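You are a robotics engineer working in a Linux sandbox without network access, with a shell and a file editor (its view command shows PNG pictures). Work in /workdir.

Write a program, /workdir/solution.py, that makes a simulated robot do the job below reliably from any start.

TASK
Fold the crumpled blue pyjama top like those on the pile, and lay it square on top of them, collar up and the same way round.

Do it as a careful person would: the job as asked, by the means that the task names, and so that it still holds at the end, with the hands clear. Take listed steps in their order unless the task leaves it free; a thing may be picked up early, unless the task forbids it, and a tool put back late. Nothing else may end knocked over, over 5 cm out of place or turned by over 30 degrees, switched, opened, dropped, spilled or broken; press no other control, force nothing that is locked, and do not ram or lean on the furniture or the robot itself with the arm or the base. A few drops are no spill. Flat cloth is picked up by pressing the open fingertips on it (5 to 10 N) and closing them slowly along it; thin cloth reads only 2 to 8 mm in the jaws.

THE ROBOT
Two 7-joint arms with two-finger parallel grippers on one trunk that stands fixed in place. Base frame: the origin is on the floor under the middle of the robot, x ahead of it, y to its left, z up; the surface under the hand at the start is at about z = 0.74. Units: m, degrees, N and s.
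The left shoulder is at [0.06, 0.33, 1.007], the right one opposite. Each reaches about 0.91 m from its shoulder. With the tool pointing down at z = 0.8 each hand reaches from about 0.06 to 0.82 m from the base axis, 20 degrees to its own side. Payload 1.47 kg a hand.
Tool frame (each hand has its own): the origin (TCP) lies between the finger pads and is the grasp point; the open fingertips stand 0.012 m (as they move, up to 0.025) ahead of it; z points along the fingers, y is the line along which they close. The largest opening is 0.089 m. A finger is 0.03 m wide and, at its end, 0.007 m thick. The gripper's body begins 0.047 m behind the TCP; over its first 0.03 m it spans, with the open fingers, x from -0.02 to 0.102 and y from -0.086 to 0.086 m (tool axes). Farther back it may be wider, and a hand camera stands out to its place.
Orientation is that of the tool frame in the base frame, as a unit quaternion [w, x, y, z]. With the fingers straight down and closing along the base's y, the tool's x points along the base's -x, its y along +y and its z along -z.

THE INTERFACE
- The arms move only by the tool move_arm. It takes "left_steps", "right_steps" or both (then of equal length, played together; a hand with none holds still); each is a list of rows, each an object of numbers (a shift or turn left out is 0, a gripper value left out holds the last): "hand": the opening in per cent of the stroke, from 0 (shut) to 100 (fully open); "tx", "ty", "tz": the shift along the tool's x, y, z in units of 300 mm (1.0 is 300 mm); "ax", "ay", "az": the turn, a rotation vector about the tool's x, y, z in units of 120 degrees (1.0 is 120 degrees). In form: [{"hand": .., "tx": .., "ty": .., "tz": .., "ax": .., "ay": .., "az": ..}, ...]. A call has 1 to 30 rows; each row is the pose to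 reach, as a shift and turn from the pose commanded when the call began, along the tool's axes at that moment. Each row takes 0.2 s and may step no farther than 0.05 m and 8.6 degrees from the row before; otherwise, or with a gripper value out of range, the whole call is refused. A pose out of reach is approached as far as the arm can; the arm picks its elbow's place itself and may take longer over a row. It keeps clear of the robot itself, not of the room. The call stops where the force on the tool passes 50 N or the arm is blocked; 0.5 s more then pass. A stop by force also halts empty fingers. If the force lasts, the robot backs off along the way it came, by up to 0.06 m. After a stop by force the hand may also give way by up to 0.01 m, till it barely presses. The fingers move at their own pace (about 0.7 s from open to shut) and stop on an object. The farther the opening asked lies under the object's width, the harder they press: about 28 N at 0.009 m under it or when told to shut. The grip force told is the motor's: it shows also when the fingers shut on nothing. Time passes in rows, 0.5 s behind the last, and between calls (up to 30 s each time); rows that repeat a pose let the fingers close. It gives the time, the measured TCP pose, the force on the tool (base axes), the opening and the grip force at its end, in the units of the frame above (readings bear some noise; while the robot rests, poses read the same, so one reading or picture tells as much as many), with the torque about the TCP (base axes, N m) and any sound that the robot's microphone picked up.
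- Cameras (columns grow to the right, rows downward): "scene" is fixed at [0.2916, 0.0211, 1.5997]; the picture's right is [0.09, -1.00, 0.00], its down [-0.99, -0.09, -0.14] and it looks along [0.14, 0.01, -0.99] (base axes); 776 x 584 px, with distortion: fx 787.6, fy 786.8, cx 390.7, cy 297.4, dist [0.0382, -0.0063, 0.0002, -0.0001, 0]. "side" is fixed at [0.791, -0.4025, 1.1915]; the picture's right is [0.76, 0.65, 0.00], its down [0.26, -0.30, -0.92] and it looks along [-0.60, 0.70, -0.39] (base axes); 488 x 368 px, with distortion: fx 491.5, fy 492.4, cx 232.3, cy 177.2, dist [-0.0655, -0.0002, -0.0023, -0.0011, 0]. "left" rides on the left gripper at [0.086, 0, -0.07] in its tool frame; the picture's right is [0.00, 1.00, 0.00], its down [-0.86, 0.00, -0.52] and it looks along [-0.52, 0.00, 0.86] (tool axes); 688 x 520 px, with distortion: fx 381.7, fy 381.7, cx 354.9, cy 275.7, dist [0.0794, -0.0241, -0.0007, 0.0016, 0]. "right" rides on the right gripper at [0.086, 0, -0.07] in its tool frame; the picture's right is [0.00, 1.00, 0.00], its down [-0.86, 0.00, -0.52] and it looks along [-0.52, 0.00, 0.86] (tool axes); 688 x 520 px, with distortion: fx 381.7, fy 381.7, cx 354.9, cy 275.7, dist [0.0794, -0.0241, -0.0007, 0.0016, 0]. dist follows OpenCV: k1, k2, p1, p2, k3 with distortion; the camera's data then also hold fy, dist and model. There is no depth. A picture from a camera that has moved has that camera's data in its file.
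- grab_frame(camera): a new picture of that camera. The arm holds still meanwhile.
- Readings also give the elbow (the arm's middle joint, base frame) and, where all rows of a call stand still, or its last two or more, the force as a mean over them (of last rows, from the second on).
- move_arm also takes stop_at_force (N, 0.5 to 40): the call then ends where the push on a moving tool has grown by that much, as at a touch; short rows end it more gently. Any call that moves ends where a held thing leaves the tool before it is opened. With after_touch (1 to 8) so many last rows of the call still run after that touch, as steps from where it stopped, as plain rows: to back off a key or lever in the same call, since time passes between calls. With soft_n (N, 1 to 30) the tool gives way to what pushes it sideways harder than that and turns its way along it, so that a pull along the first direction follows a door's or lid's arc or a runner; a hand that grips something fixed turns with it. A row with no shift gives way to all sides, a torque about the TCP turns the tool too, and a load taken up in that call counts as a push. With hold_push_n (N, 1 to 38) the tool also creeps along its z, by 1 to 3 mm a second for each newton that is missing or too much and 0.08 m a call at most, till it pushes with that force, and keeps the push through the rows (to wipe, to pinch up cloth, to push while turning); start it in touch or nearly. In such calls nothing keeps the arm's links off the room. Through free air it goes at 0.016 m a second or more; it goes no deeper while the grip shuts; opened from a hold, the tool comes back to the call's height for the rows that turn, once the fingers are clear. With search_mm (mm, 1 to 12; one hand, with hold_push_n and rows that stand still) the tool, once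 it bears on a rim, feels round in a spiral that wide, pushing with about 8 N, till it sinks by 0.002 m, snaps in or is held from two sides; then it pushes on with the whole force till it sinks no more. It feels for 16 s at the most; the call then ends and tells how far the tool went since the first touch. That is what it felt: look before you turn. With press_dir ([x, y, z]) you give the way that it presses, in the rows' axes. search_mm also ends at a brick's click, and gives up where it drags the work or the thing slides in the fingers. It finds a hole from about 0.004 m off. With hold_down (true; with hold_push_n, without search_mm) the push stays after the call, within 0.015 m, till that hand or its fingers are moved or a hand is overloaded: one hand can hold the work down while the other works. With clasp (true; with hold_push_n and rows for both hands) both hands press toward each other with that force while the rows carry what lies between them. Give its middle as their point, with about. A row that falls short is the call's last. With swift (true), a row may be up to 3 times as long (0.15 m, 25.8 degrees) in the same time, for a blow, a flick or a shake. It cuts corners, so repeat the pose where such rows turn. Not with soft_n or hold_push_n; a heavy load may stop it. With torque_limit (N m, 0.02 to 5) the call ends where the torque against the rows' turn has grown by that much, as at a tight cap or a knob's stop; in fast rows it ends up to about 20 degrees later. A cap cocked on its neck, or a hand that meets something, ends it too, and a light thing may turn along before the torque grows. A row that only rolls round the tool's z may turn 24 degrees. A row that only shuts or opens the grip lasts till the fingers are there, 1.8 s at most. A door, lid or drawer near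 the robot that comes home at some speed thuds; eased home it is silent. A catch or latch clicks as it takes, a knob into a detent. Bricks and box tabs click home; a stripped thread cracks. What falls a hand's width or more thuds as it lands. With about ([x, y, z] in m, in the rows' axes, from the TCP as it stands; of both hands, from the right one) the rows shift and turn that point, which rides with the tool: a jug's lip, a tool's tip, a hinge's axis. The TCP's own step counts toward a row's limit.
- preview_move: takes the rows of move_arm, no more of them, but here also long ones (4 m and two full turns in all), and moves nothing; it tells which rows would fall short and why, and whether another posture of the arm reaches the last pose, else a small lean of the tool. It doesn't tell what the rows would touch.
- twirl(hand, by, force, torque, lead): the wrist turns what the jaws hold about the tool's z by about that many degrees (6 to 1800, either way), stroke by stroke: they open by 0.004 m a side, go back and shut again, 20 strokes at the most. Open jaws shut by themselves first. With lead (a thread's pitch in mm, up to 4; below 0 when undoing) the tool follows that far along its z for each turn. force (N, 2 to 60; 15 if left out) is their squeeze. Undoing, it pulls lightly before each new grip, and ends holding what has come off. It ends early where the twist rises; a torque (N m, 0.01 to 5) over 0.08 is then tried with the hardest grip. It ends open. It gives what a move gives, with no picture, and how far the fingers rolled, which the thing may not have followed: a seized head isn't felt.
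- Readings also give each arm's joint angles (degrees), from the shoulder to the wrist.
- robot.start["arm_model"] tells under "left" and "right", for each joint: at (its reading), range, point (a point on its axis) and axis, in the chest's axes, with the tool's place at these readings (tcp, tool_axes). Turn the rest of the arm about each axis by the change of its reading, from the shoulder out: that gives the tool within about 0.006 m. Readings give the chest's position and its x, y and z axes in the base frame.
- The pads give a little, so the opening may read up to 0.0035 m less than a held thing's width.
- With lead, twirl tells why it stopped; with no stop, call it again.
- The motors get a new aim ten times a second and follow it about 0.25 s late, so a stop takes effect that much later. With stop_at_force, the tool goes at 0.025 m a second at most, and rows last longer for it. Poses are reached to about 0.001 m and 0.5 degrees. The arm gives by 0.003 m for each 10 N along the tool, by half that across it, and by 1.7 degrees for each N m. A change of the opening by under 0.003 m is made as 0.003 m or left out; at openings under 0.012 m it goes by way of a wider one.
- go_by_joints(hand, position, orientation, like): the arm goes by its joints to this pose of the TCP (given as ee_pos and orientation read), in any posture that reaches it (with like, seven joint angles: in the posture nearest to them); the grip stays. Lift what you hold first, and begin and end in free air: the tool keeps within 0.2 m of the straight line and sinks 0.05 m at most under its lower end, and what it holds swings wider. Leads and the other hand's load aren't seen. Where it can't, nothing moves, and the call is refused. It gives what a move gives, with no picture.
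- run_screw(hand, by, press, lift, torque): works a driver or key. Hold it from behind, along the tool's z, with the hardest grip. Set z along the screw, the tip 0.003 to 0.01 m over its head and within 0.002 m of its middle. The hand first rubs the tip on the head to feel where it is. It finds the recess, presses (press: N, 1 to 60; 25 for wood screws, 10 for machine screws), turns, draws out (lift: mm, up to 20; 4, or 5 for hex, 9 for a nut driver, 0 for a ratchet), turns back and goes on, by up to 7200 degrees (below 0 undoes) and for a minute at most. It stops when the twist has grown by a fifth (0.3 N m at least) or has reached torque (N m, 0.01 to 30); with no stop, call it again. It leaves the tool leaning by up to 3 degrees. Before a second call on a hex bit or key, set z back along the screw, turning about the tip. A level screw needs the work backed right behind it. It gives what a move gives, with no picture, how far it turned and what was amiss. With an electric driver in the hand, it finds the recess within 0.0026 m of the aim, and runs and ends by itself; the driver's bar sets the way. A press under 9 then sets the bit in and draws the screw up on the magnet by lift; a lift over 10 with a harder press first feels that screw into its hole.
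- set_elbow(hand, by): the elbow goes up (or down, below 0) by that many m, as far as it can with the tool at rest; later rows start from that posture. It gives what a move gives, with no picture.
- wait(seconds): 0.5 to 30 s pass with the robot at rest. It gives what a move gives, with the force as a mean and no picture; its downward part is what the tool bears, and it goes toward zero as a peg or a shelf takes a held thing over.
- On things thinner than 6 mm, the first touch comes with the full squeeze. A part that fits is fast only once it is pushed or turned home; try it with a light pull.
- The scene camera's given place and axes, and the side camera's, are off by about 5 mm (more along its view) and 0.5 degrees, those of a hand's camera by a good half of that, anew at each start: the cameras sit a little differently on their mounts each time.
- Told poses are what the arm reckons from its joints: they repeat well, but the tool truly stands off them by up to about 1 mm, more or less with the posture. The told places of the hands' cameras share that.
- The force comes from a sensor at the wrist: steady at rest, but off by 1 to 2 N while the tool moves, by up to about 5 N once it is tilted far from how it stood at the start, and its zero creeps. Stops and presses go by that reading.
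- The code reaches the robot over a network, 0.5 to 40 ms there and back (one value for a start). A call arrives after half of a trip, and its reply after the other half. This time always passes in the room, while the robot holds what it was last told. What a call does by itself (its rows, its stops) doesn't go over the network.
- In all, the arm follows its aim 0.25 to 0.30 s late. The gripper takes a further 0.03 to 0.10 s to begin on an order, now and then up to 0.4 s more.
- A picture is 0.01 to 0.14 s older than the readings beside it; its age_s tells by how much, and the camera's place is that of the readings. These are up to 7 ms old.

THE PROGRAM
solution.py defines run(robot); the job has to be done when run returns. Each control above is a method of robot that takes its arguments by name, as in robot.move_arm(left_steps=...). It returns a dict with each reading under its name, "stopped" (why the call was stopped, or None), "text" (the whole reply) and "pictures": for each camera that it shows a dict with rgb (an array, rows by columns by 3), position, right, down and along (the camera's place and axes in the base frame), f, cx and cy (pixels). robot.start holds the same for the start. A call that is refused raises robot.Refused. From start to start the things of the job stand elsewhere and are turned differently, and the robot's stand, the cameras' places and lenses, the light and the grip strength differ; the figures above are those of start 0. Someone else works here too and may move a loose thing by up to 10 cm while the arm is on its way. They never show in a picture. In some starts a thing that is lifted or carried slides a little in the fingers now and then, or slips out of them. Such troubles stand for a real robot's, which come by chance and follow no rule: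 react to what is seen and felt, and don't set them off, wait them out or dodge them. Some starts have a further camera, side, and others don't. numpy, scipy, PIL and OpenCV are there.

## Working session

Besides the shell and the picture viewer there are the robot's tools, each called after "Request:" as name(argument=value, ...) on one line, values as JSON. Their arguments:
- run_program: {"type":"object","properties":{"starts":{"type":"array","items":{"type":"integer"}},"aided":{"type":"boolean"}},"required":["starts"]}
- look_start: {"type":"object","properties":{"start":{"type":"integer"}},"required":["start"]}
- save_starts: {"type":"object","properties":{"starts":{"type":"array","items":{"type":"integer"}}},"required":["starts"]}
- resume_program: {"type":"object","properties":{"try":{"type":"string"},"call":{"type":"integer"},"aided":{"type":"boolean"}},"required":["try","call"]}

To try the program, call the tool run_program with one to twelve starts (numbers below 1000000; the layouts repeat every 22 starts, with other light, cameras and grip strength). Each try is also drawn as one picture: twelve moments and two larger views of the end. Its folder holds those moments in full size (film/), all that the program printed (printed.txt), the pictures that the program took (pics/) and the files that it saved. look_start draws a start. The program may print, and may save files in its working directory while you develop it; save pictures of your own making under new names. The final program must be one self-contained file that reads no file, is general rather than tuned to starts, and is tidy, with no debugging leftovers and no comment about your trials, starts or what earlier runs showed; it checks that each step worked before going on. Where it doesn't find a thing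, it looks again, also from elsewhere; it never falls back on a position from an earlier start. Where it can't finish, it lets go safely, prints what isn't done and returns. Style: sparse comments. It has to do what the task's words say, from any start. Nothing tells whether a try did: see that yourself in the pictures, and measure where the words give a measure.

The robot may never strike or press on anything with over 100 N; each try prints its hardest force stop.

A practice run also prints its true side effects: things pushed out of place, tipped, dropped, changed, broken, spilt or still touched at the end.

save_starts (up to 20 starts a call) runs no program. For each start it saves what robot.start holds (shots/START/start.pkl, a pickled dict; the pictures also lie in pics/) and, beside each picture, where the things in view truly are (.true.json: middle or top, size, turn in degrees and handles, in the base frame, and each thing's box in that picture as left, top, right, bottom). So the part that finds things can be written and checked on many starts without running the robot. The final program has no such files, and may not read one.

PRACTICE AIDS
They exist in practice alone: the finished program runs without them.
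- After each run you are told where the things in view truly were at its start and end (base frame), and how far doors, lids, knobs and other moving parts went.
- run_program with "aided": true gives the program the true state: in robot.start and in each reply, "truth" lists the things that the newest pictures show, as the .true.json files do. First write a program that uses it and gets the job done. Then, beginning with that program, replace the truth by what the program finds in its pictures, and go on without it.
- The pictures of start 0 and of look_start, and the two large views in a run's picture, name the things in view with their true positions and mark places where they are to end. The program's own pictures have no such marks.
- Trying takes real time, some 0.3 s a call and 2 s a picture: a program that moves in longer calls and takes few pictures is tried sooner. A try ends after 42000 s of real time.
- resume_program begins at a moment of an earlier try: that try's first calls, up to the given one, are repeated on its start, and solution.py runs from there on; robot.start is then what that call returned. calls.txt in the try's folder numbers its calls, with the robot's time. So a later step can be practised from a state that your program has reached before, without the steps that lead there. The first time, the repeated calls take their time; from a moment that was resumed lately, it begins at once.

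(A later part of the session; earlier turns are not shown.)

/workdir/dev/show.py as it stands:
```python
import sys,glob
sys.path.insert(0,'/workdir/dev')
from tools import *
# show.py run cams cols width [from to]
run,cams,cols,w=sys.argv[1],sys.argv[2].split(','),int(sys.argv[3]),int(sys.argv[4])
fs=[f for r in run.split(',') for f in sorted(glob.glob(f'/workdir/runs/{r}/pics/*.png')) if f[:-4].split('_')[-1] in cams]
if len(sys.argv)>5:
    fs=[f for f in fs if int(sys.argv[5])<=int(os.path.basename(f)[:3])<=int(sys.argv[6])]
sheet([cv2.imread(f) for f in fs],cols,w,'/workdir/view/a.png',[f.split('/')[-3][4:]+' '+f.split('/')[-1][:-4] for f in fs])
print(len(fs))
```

View /workdir/view/a.png

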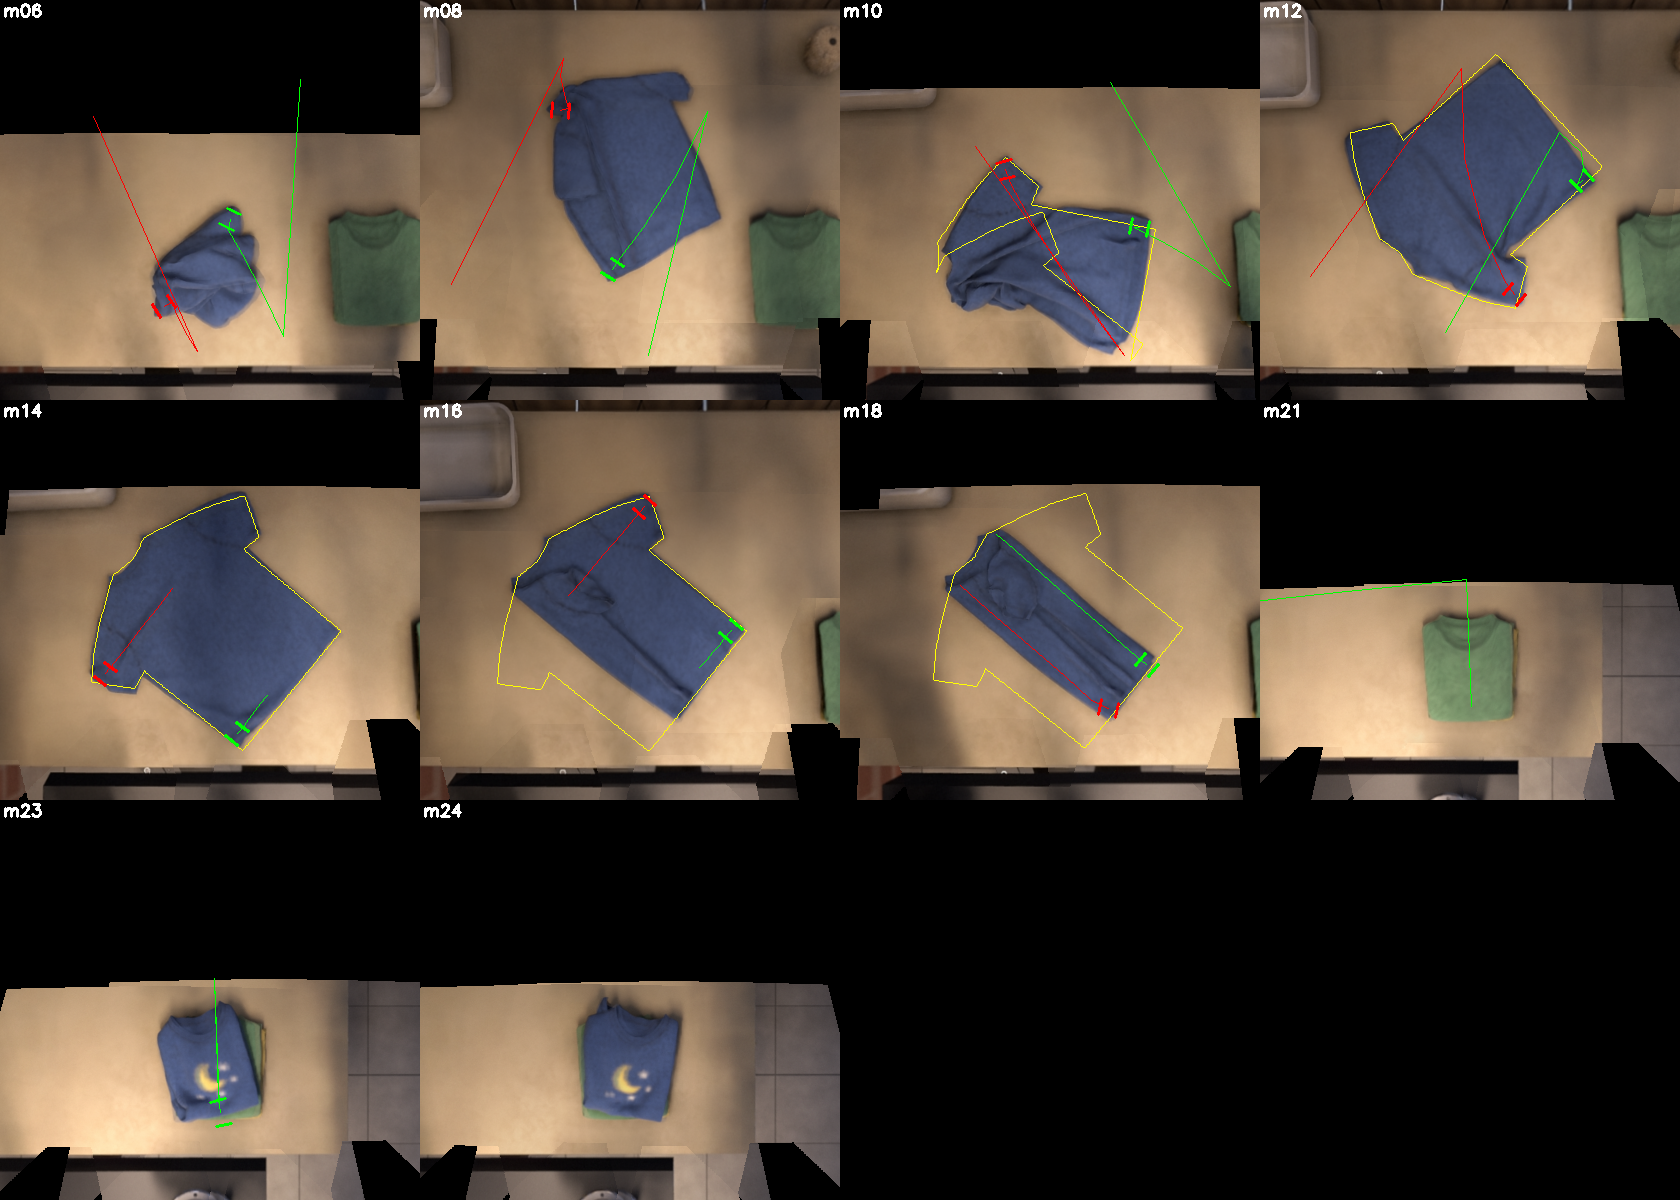

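View /workdir/view/b.png

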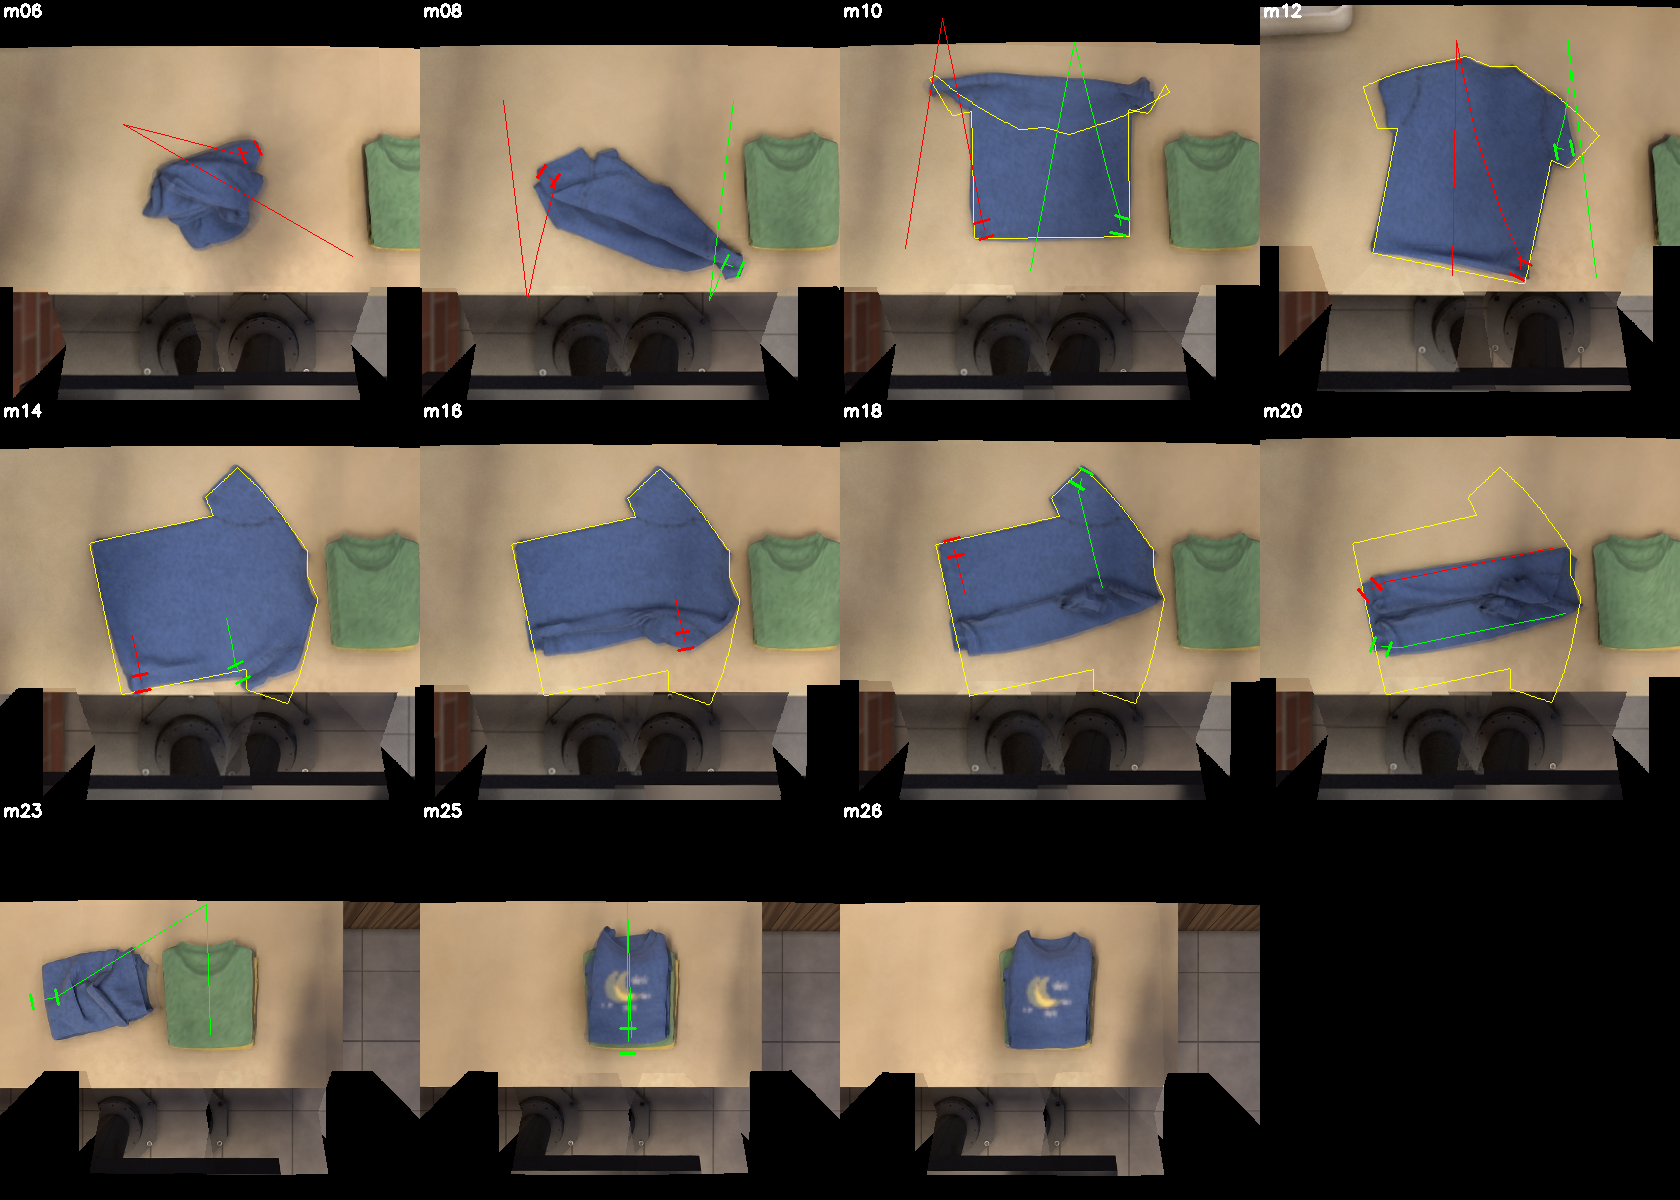

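View /workdir/view/c.png

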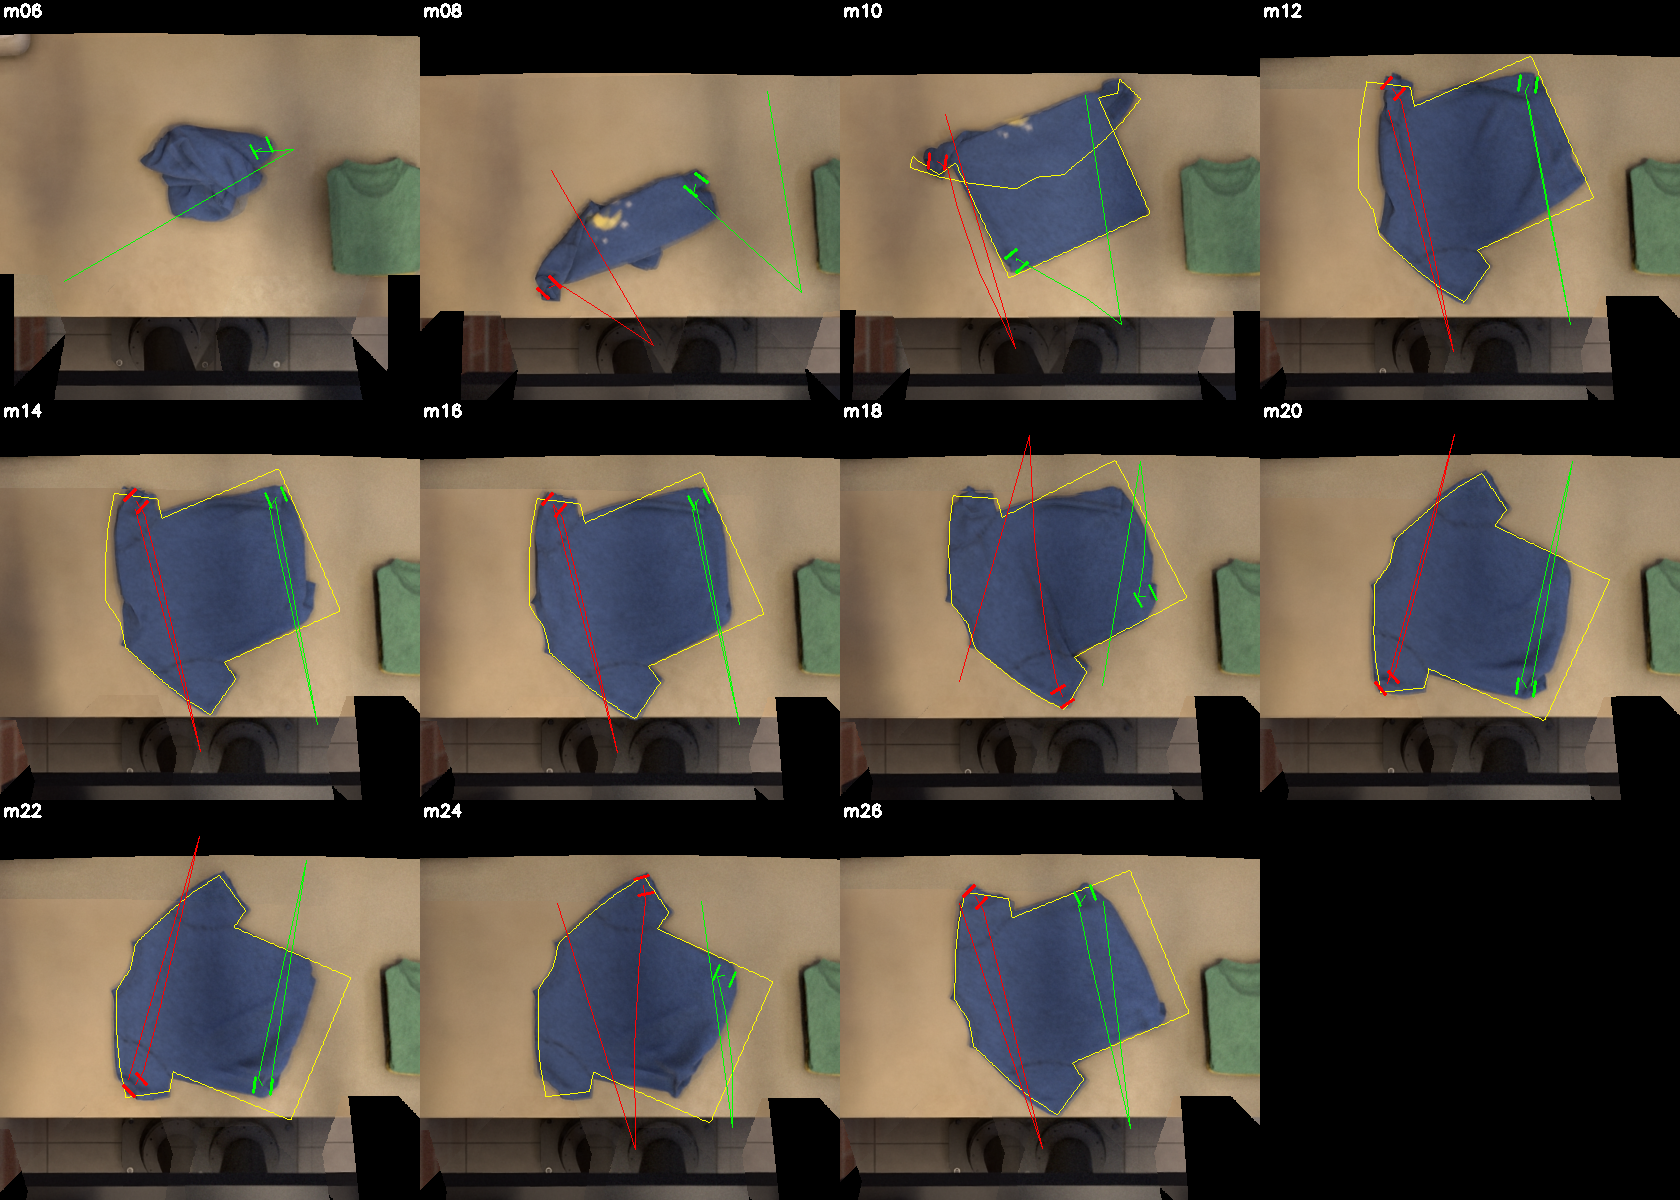

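View /workdir/view/d.png

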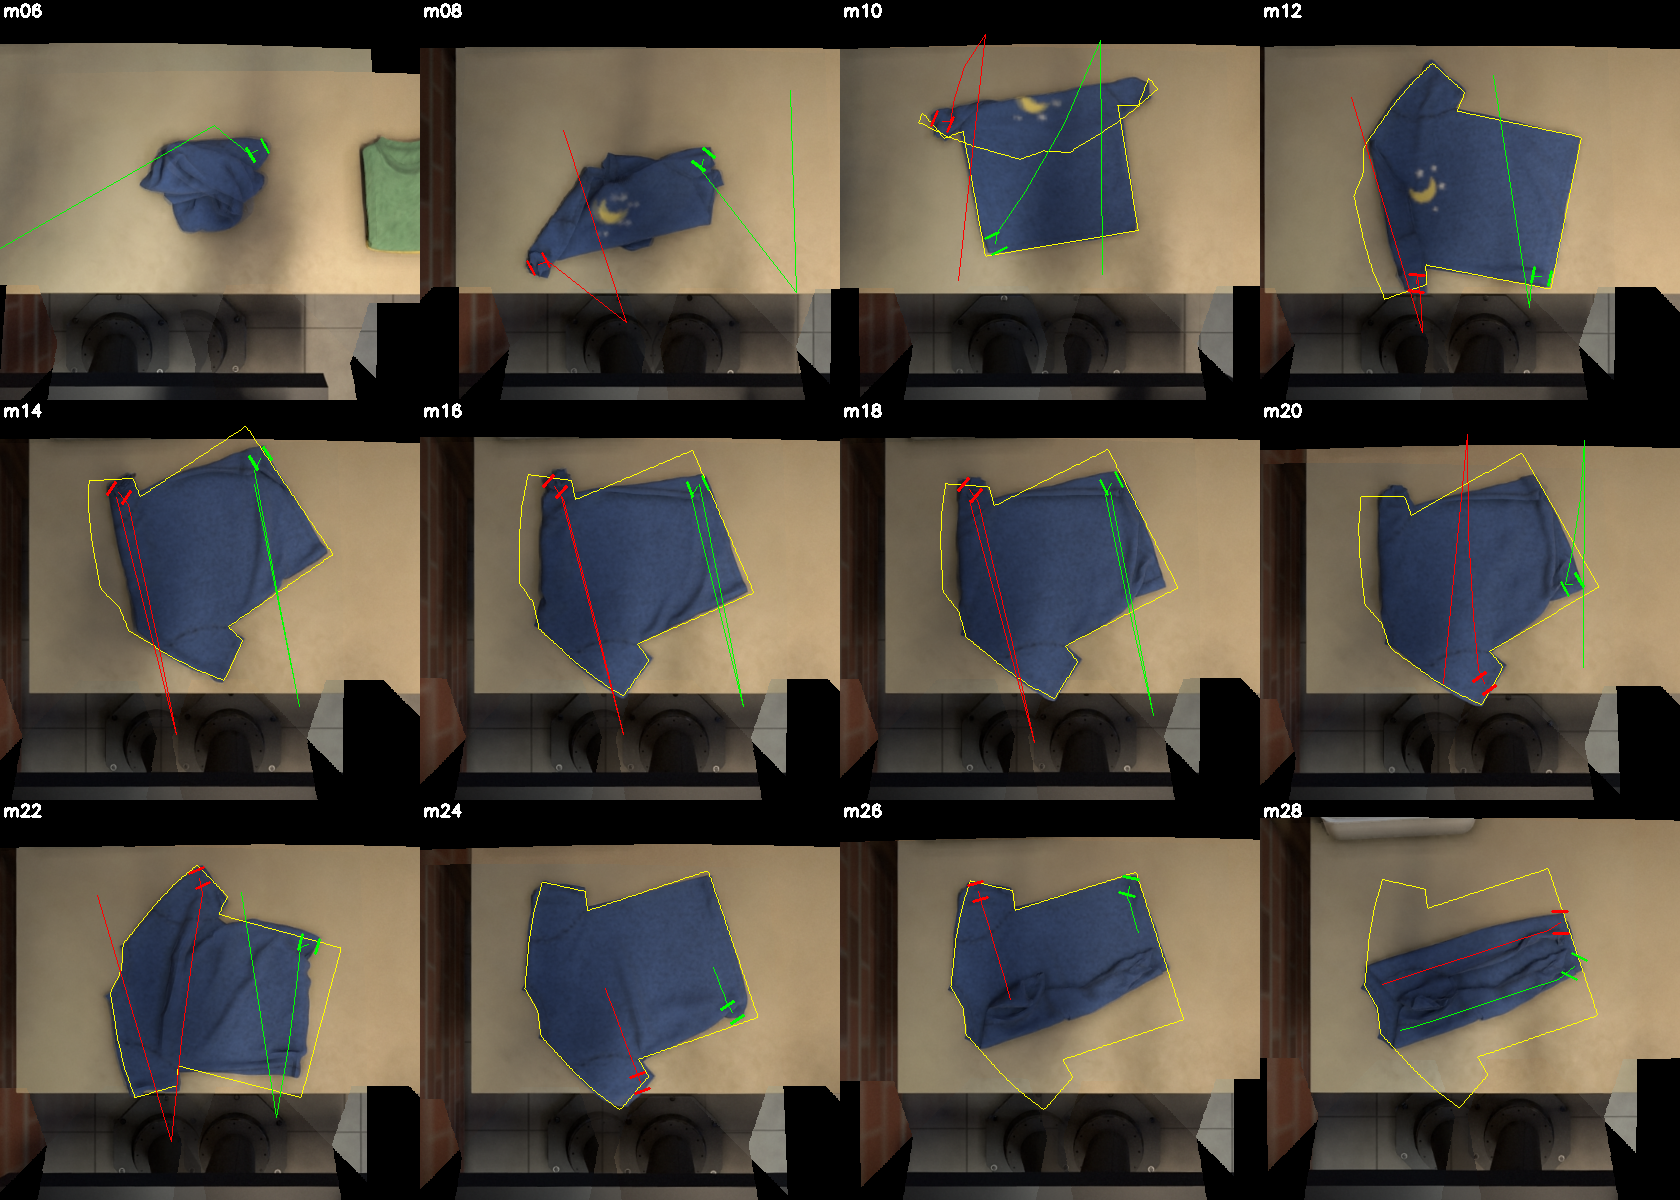

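View /workdir/view/e.png

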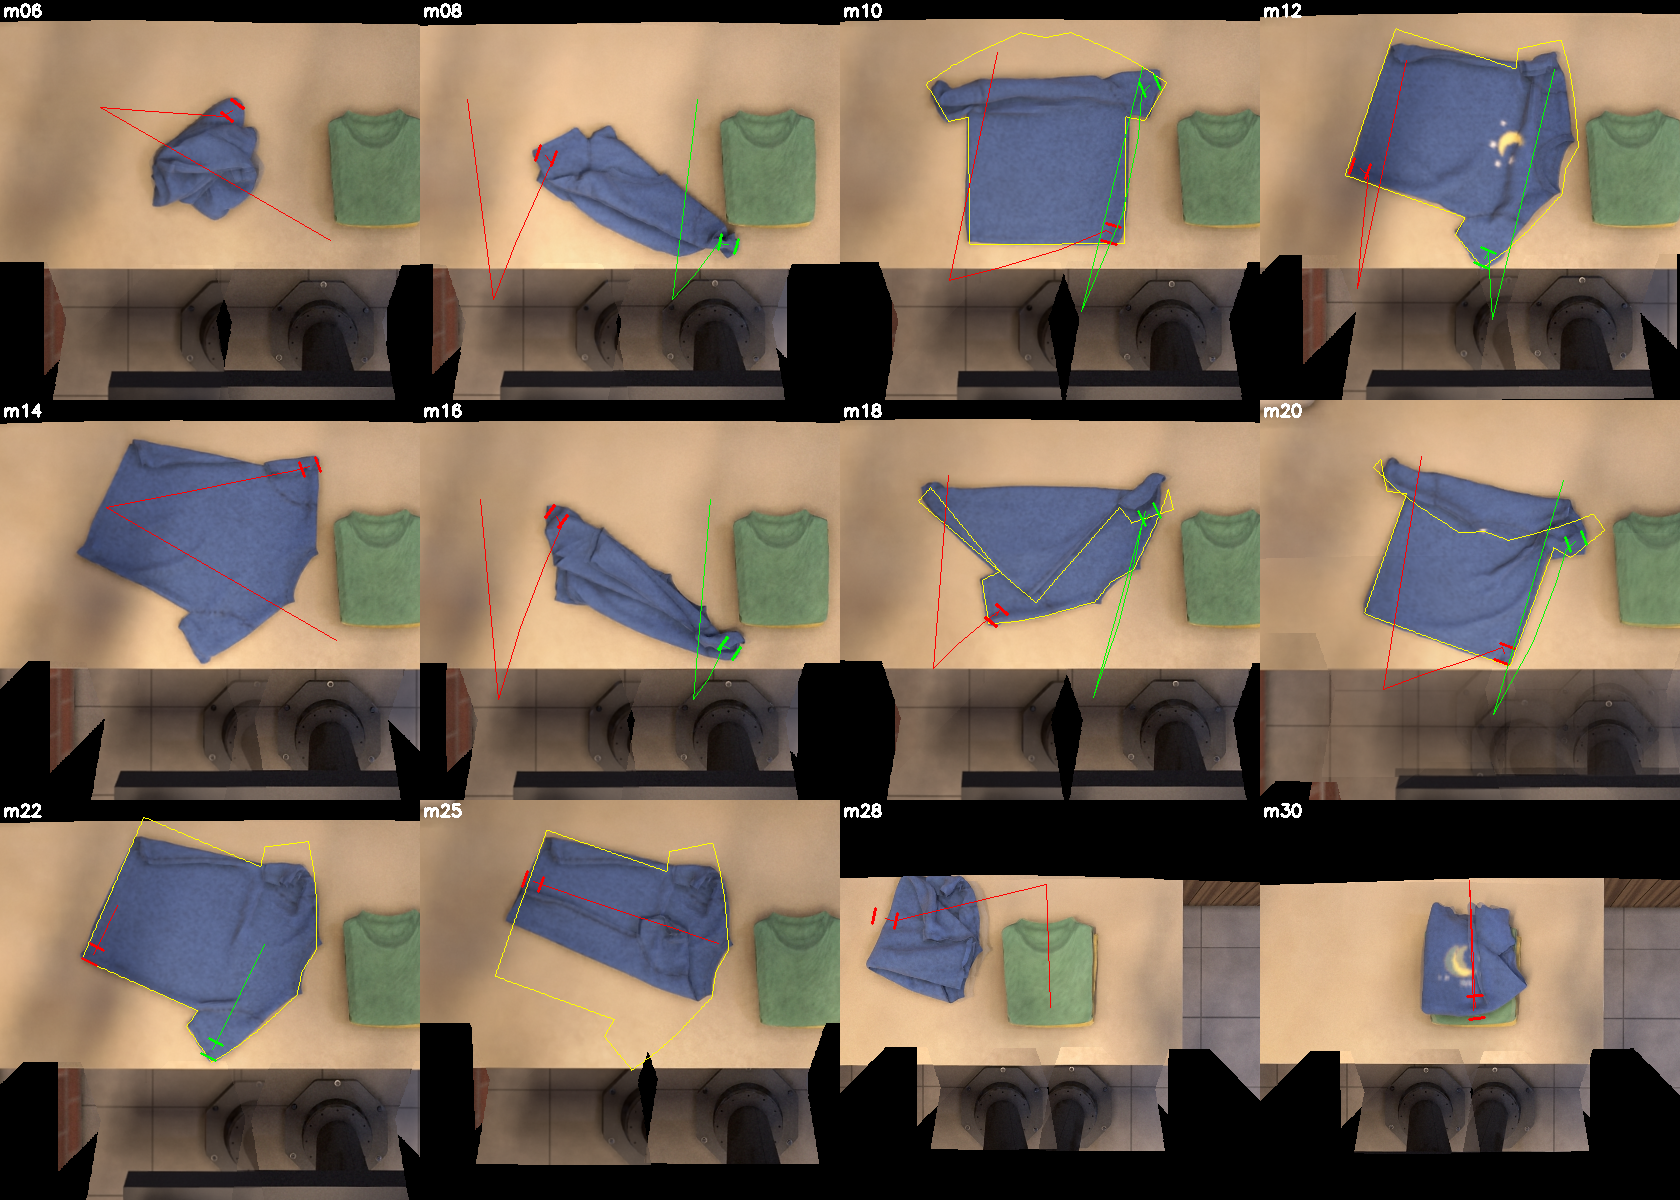

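```bash
cd /workdir; for s in 13 17; do echo == $s; sed -n '/^STRIP/,$p' runs/007_start$s/log.txt | grep -v '^   #' | cut -c1-520; grep -B3 '^STRIP' runs/007_start$s/log.txt | cut -c1-400; done
```

```text
== 13
STRIP at call 135
PICS strip 137
ACT cost 3.7  {'left': [0.32, 0.0, 0.75, -10.96, 14.73, -2.85], 'right': [0.41, -0.07, 0.75, -40.96, -18.88, 16.39]} -> {'left': [0.57, 0.3, 0.78, -10.96, -16.41, -38.72], 'right': [0.67, 0.23, 0.78, -40.96, 10.23, 36.82]} {}
PICS before release 148
FOUND blue top pics 2 z 0.754 area 0.0347 centre [0.572, 0.217] long [0.254]
   truth {'centre': [0.565, 0.209, 0.754], 'corners': [[0.693, 0.266, 0.749], [0.572, 0.341, 0.764], [0.444, 0.192, 0.766], [0.567, 0.087, 0.751]], 'top_z': 0.791, 'own_corners': [[0.647, 0.294, 0.742], [0.619, 0.327, 0.742], [0.57, 0.206, 0.76], [0.556, 0.234, 0.761]], 'lies_open': 0.25, 'neck': [0.615, 0.29, 0.742]}
BOX centre [0.574, 0.22] axis 52.7 w 0.166 l 0.216 fill 0.97 spill 0.001
BUNDLE at call 152
PICS bundle 154
FOUND pile pics 2 z 0.781 area 0.0355 centre [0.402, -0.365] long [0.248]
BOX centre [0.404, -0.365] axis 2.1 w 0.174 l 0.212 fill 0.96 spill 0.005
ACT cost 2.0  {'right': [0.51, 0.14, 0.75, 142.67, 14.55, 19.08]} -> {'right': [0.33, -0.37, 0.8, -87.87, 3.25, 4.95]} {}
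PICS lifted 170
PICS top 174
PICS before release 177
FOUND blue top pics 2 z 0.793 area 0.0355 centre [0.409, -0.349] long [0.248]
   truth {'centre': [0.398, -0.348, 0.797], 'corners': [[0.527, -0.392, 0.795], [0.473, -0.249, 0.792], [0.303, -0.29, 0.818], [0.333, -0.451, 0.81]], 'top_z': 0.834, 'own_corners': [[0.493, -0.295, 0.794], [0.516, -0.357, 0.789], [0.408, -0.339, 0.797], [0.421, -0.369, 0.795]], 'lies_open': 0.24, 'neck': [0.504, -0.329, 0.786]}
BOX centre [0.415, -0.347] axis 14.0 w 0.174 l 0.219 fill 0.93 spill 0.002
PLACED at call 183 [0.012, 0.018] 11.9
PICS placed 185
ACT cost 2.4  {'right': [0.31, -0.37, 0.79, -75.98, 9.22, 12.61]} -> {'right': [0.33, -0.37, 0.8, -87.87, 3.26, 4.97]} {}
       ['right hand out of reach, approached as far as the arm can: row 1']
PICS lifted 196
PICS top 199
PICS before release 202
FOUND blue top pics 2 z 0.793 area 0.0362 centre [0.413, -0.374] long [0.268]
   truth {'centre': [0.404, -0.373, 0.798], 'corners': [[0.542, -0.322, 0.786], [0.329, -0.284, 0.793], [0.296, -0.441, 0.809], [0.491, -0.474, 0.795]], 'top_z': 0.821, 'own_corners': [[0.542, -0.322, 0.786], [0.498, -0.4, 0.792], [0.429, -0.355, 0.797], [0.442, -0.39, 0.799]], 'lies_open': 0.25, 'neck': [0.5, -0.401, 0.794]}
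BOX centre [0.422, -0.375] axis -4.5 w 0.178 l 0.230 fill 0.88 spill 0.005
PLACED AGAIN at call 208 [0.018, -0.011] -6.7
PICS placed 210
END 293.5 {'name': 'blue pyjama top', 'centre': [0.404, -0.373, 0.798], 'corners': [[0.542, -0.322, 0.786], [0.329, -0.284, 0.793], [0.296, -0.441, 0.809], [0.491, -0.474, 0.795]], 'top_z': 0.821, 'own_corners': [[0.542, -0.322, 0.786], [0.498, -0.4, 0.792], [0.429, -0.355, 0.797], [0.442, -0.39, 0.799]], 'lies_open': 0.25, 'neck': [0.5, -0.401, 0.794]}
   truth {'centre': [0.498, 0.132, 0.748], 'corners': [[0.678, 0.228, 0.749], [0.584, 0.334, 0.742], [0.297, 0.003, 0.752], [0.422, -0.092, 0.743]], 'top_z': 0.771, 'own_corners': [[0.376, -0.046, 0.758], [0.341, -0.024, 0.766], [0.567, 0.204, 0.761], [0.554, 0.227, 0.766]], 'lies_open': 0.49, 'neck': [0.615, 0.289, 0.742]}
FIT n48 motif False err 0.12 worst 0.010 centre [0.495, 0.115] turn 320.7 crease 0 offset 1.000
BOX centre [0.493, 0.126] axis 49.0 w 0.163 l 0.432 fill 0.97 spill 0.006
STRIP at call 135
== 17
STRIP at call 137
PICS strip 139
ACT cost 3.8  {'left': [0.56, 0.22, 0.75, 41.47, -18.73, -16.56], 'right': [0.45, 0.2, 0.75, -18.53, 9.48, -3.18]} -> {'left': [0.64, -0.14, 0.77, 41.47, 7.61, -7.19], 'right': [0.51, -0.17, 0.77, -18.53, 3.51, 26.22]} {}
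       ['right hand out of reach, approached as far as the arm can: row 1']
PICS before release 150
FOUND blue top pics 2 z 0.754 area 0.0337 centre [0.56, -0.081] long [0.248]
   truth {'centre': [0.551, -0.073, 0.757], 'corners': [[0.643, -0.174, 0.745], [0.613, 0.032, 0.753], [0.456, 0.002, 0.754], [0.519, -0.204, 0.754]], 'top_z': 0.812, 'own_corners': [[0.524, -0.167, 0.756], [0.627, -0.15, 0.754], [0.565, -0.123, 0.752], [0.508, -0.074, 0.764]], 'lies_open': 0.24, 'neck': [0.565, -0.191, 0.742]}
BOX centre [0.562, -0.088] axis -78.1 w 0.163 l 0.222 fill 0.93 spill 0.002
BUNDLE at call 154
PICS bundle 156
FOUND pile pics 2 z 0.781 area 0.0357 centre [0.548, -0.315] long [0.25]
BOX centre [0.55, -0.315] axis 1.8 w 0.175 l 0.212 fill 0.96 spill 0.004
ACT cost 0.3  {'right': [0.54, 0.01, 0.75, 11.9, 4.95, -23.48]} -> {'right': [0.47, -0.32, 0.8, -88.2, 15.49, 0.49]} {}
       ['right hand out of reach, approached as far as the arm can: row 1']
PICS lifted 175
PICS top 178
PICS before release 181
FOUND blue top pics 2 z 0.793 area 0.0349 centre [0.56, -0.313] long [0.256]
   truth {'centre': [0.549, -0.312, 0.8], 'corners': [[0.671, -0.385, 0.782], [0.685, -0.272, 0.786], [0.455, -0.234, 0.805], [0.46, -0.389, 0.795]], 'top_z': 0.829, 'own_corners': [[0.617, -0.271, 0.803], [0.623, -0.378, 0.797], [0.603, -0.318, 0.79], [0.554, -0.268, 0.799]], 'lies_open': 0.25, 'neck': [0.668, -0.307, 0.781]}
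BOX centre [0.567, -0.312] axis -0.8 w 0.166 l 0.231 fill 0.91 spill 0.003
PLACED at call 187 [0.017, 0.002] -2.6
PICS placed 189
ACT cost 0.9  {'right': [0.46, -0.31, 0.79, 89.25, 12.0, -0.16]} -> {'right': [0.47, -0.32, 0.8, 91.8, 15.49, 0.49]} {}
       ['right hand out of reach, approached as far as the arm can: row 1']
PICS lifted 201
PICS top 204
PICS before release 207
FOUND blue top pics 2 z 0.793 area 0.0363 centre [0.553, -0.321] long [0.263]
   truth {'centre': [0.542, -0.321, 0.798], 'corners': [[0.668, -0.261, 0.786], [0.443, -0.242, 0.808], [0.449, -0.396, 0.791], [0.661, -0.401, 0.784]], 'top_z': 0.824, 'own_corners': [[0.605, -0.283, 0.805], [0.617, -0.373, 0.795], [0.596, -0.33, 0.787], [0.559, -0.282, 0.796]], 'lies_open': 0.26, 'neck': [0.66, -0.322, 0.783]}
BOX centre [0.559, -0.319] axis -0.0 w 0.170 l 0.233 fill 0.92 spill 0.004
PLACED AGAIN at call 215 [0.009, -0.004] -1.8
PICS placed 217
END 303.9 {'name': 'blue pyjama top', 'centre': [0.542, -0.321, 0.798], 'corners': [[0.668, -0.261, 0.786], [0.443, -0.242, 0.808], [0.449, -0.396, 0.791], [0.661, -0.401, 0.784]], 'top_z': 0.824, 'own_corners': [[0.605, -0.283, 0.805], [0.617, -0.373, 0.795], [0.596, -0.33, 0.787], [0.559, -0.282, 0.796]], 'lies_open': 0.26, 'neck': [0.66, -0.322, 0.783]}
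   truth {'centre': [0.535, 0.005, 0.75], 'corners': [[0.642, -0.174, 0.747], [0.572, 0.238, 0.744], [0.436, 0.21, 0.742], [0.523, -0.205, 0.756]], 'top_z': 0.783, 'own_corners': [[0.494, 0.19, 0.773], [0.534, 0.209, 0.757], [0.56, -0.113, 0.757], [0.507, -0.07, 0.767]], 'lies_open': 0.44, 'neck': [0.566, -0.191, 0.742]}
FIT n48 motif False err 0.25 worst 0.016 centre [0.546, 0.021] turn 192.4 crease 0 offset 1.000
BOX centre [0.536, 0.012] axis -78.5 w 0.159 l 0.428 fill 0.94 spill 0.008
STRIP at call 137
```

```bash
cd /workdir; python dev/show.py 007_start13,007_start17 side 4 420 95 200; ls runs/007_start13/film runs/007_start17/pics | tail -50
```

```text
21
177_right.json
177_right.png
178_scene.json
178_scene.png
179_side.json
179_side.png
182_right.json
182_right.png
185_right.json
185_right.png
198_scene.json
198_scene.png
199_side.json
199_side.png
201_scene.json
201_scene.png
202_side.json
202_side.png
204_scene.json
204_scene.png
205_side.json
205_side.png
209_right.json
209_right.png
211_right.json
211_right.png
212_scene.json
212_scene.png
213_side.json
213_side.png
224_scene.json
224_scene.png
225_side.json
225_side.png
227_scene.json
227_scene.png
228_side.json
228_side.png
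230_scene.json
230_scene.png
231_side.json
231_side.png
236_right.json
236_right.png
239_right.json
239_right.png
240_scene.json
240_scene.png
241_side.json
241_side.png
```

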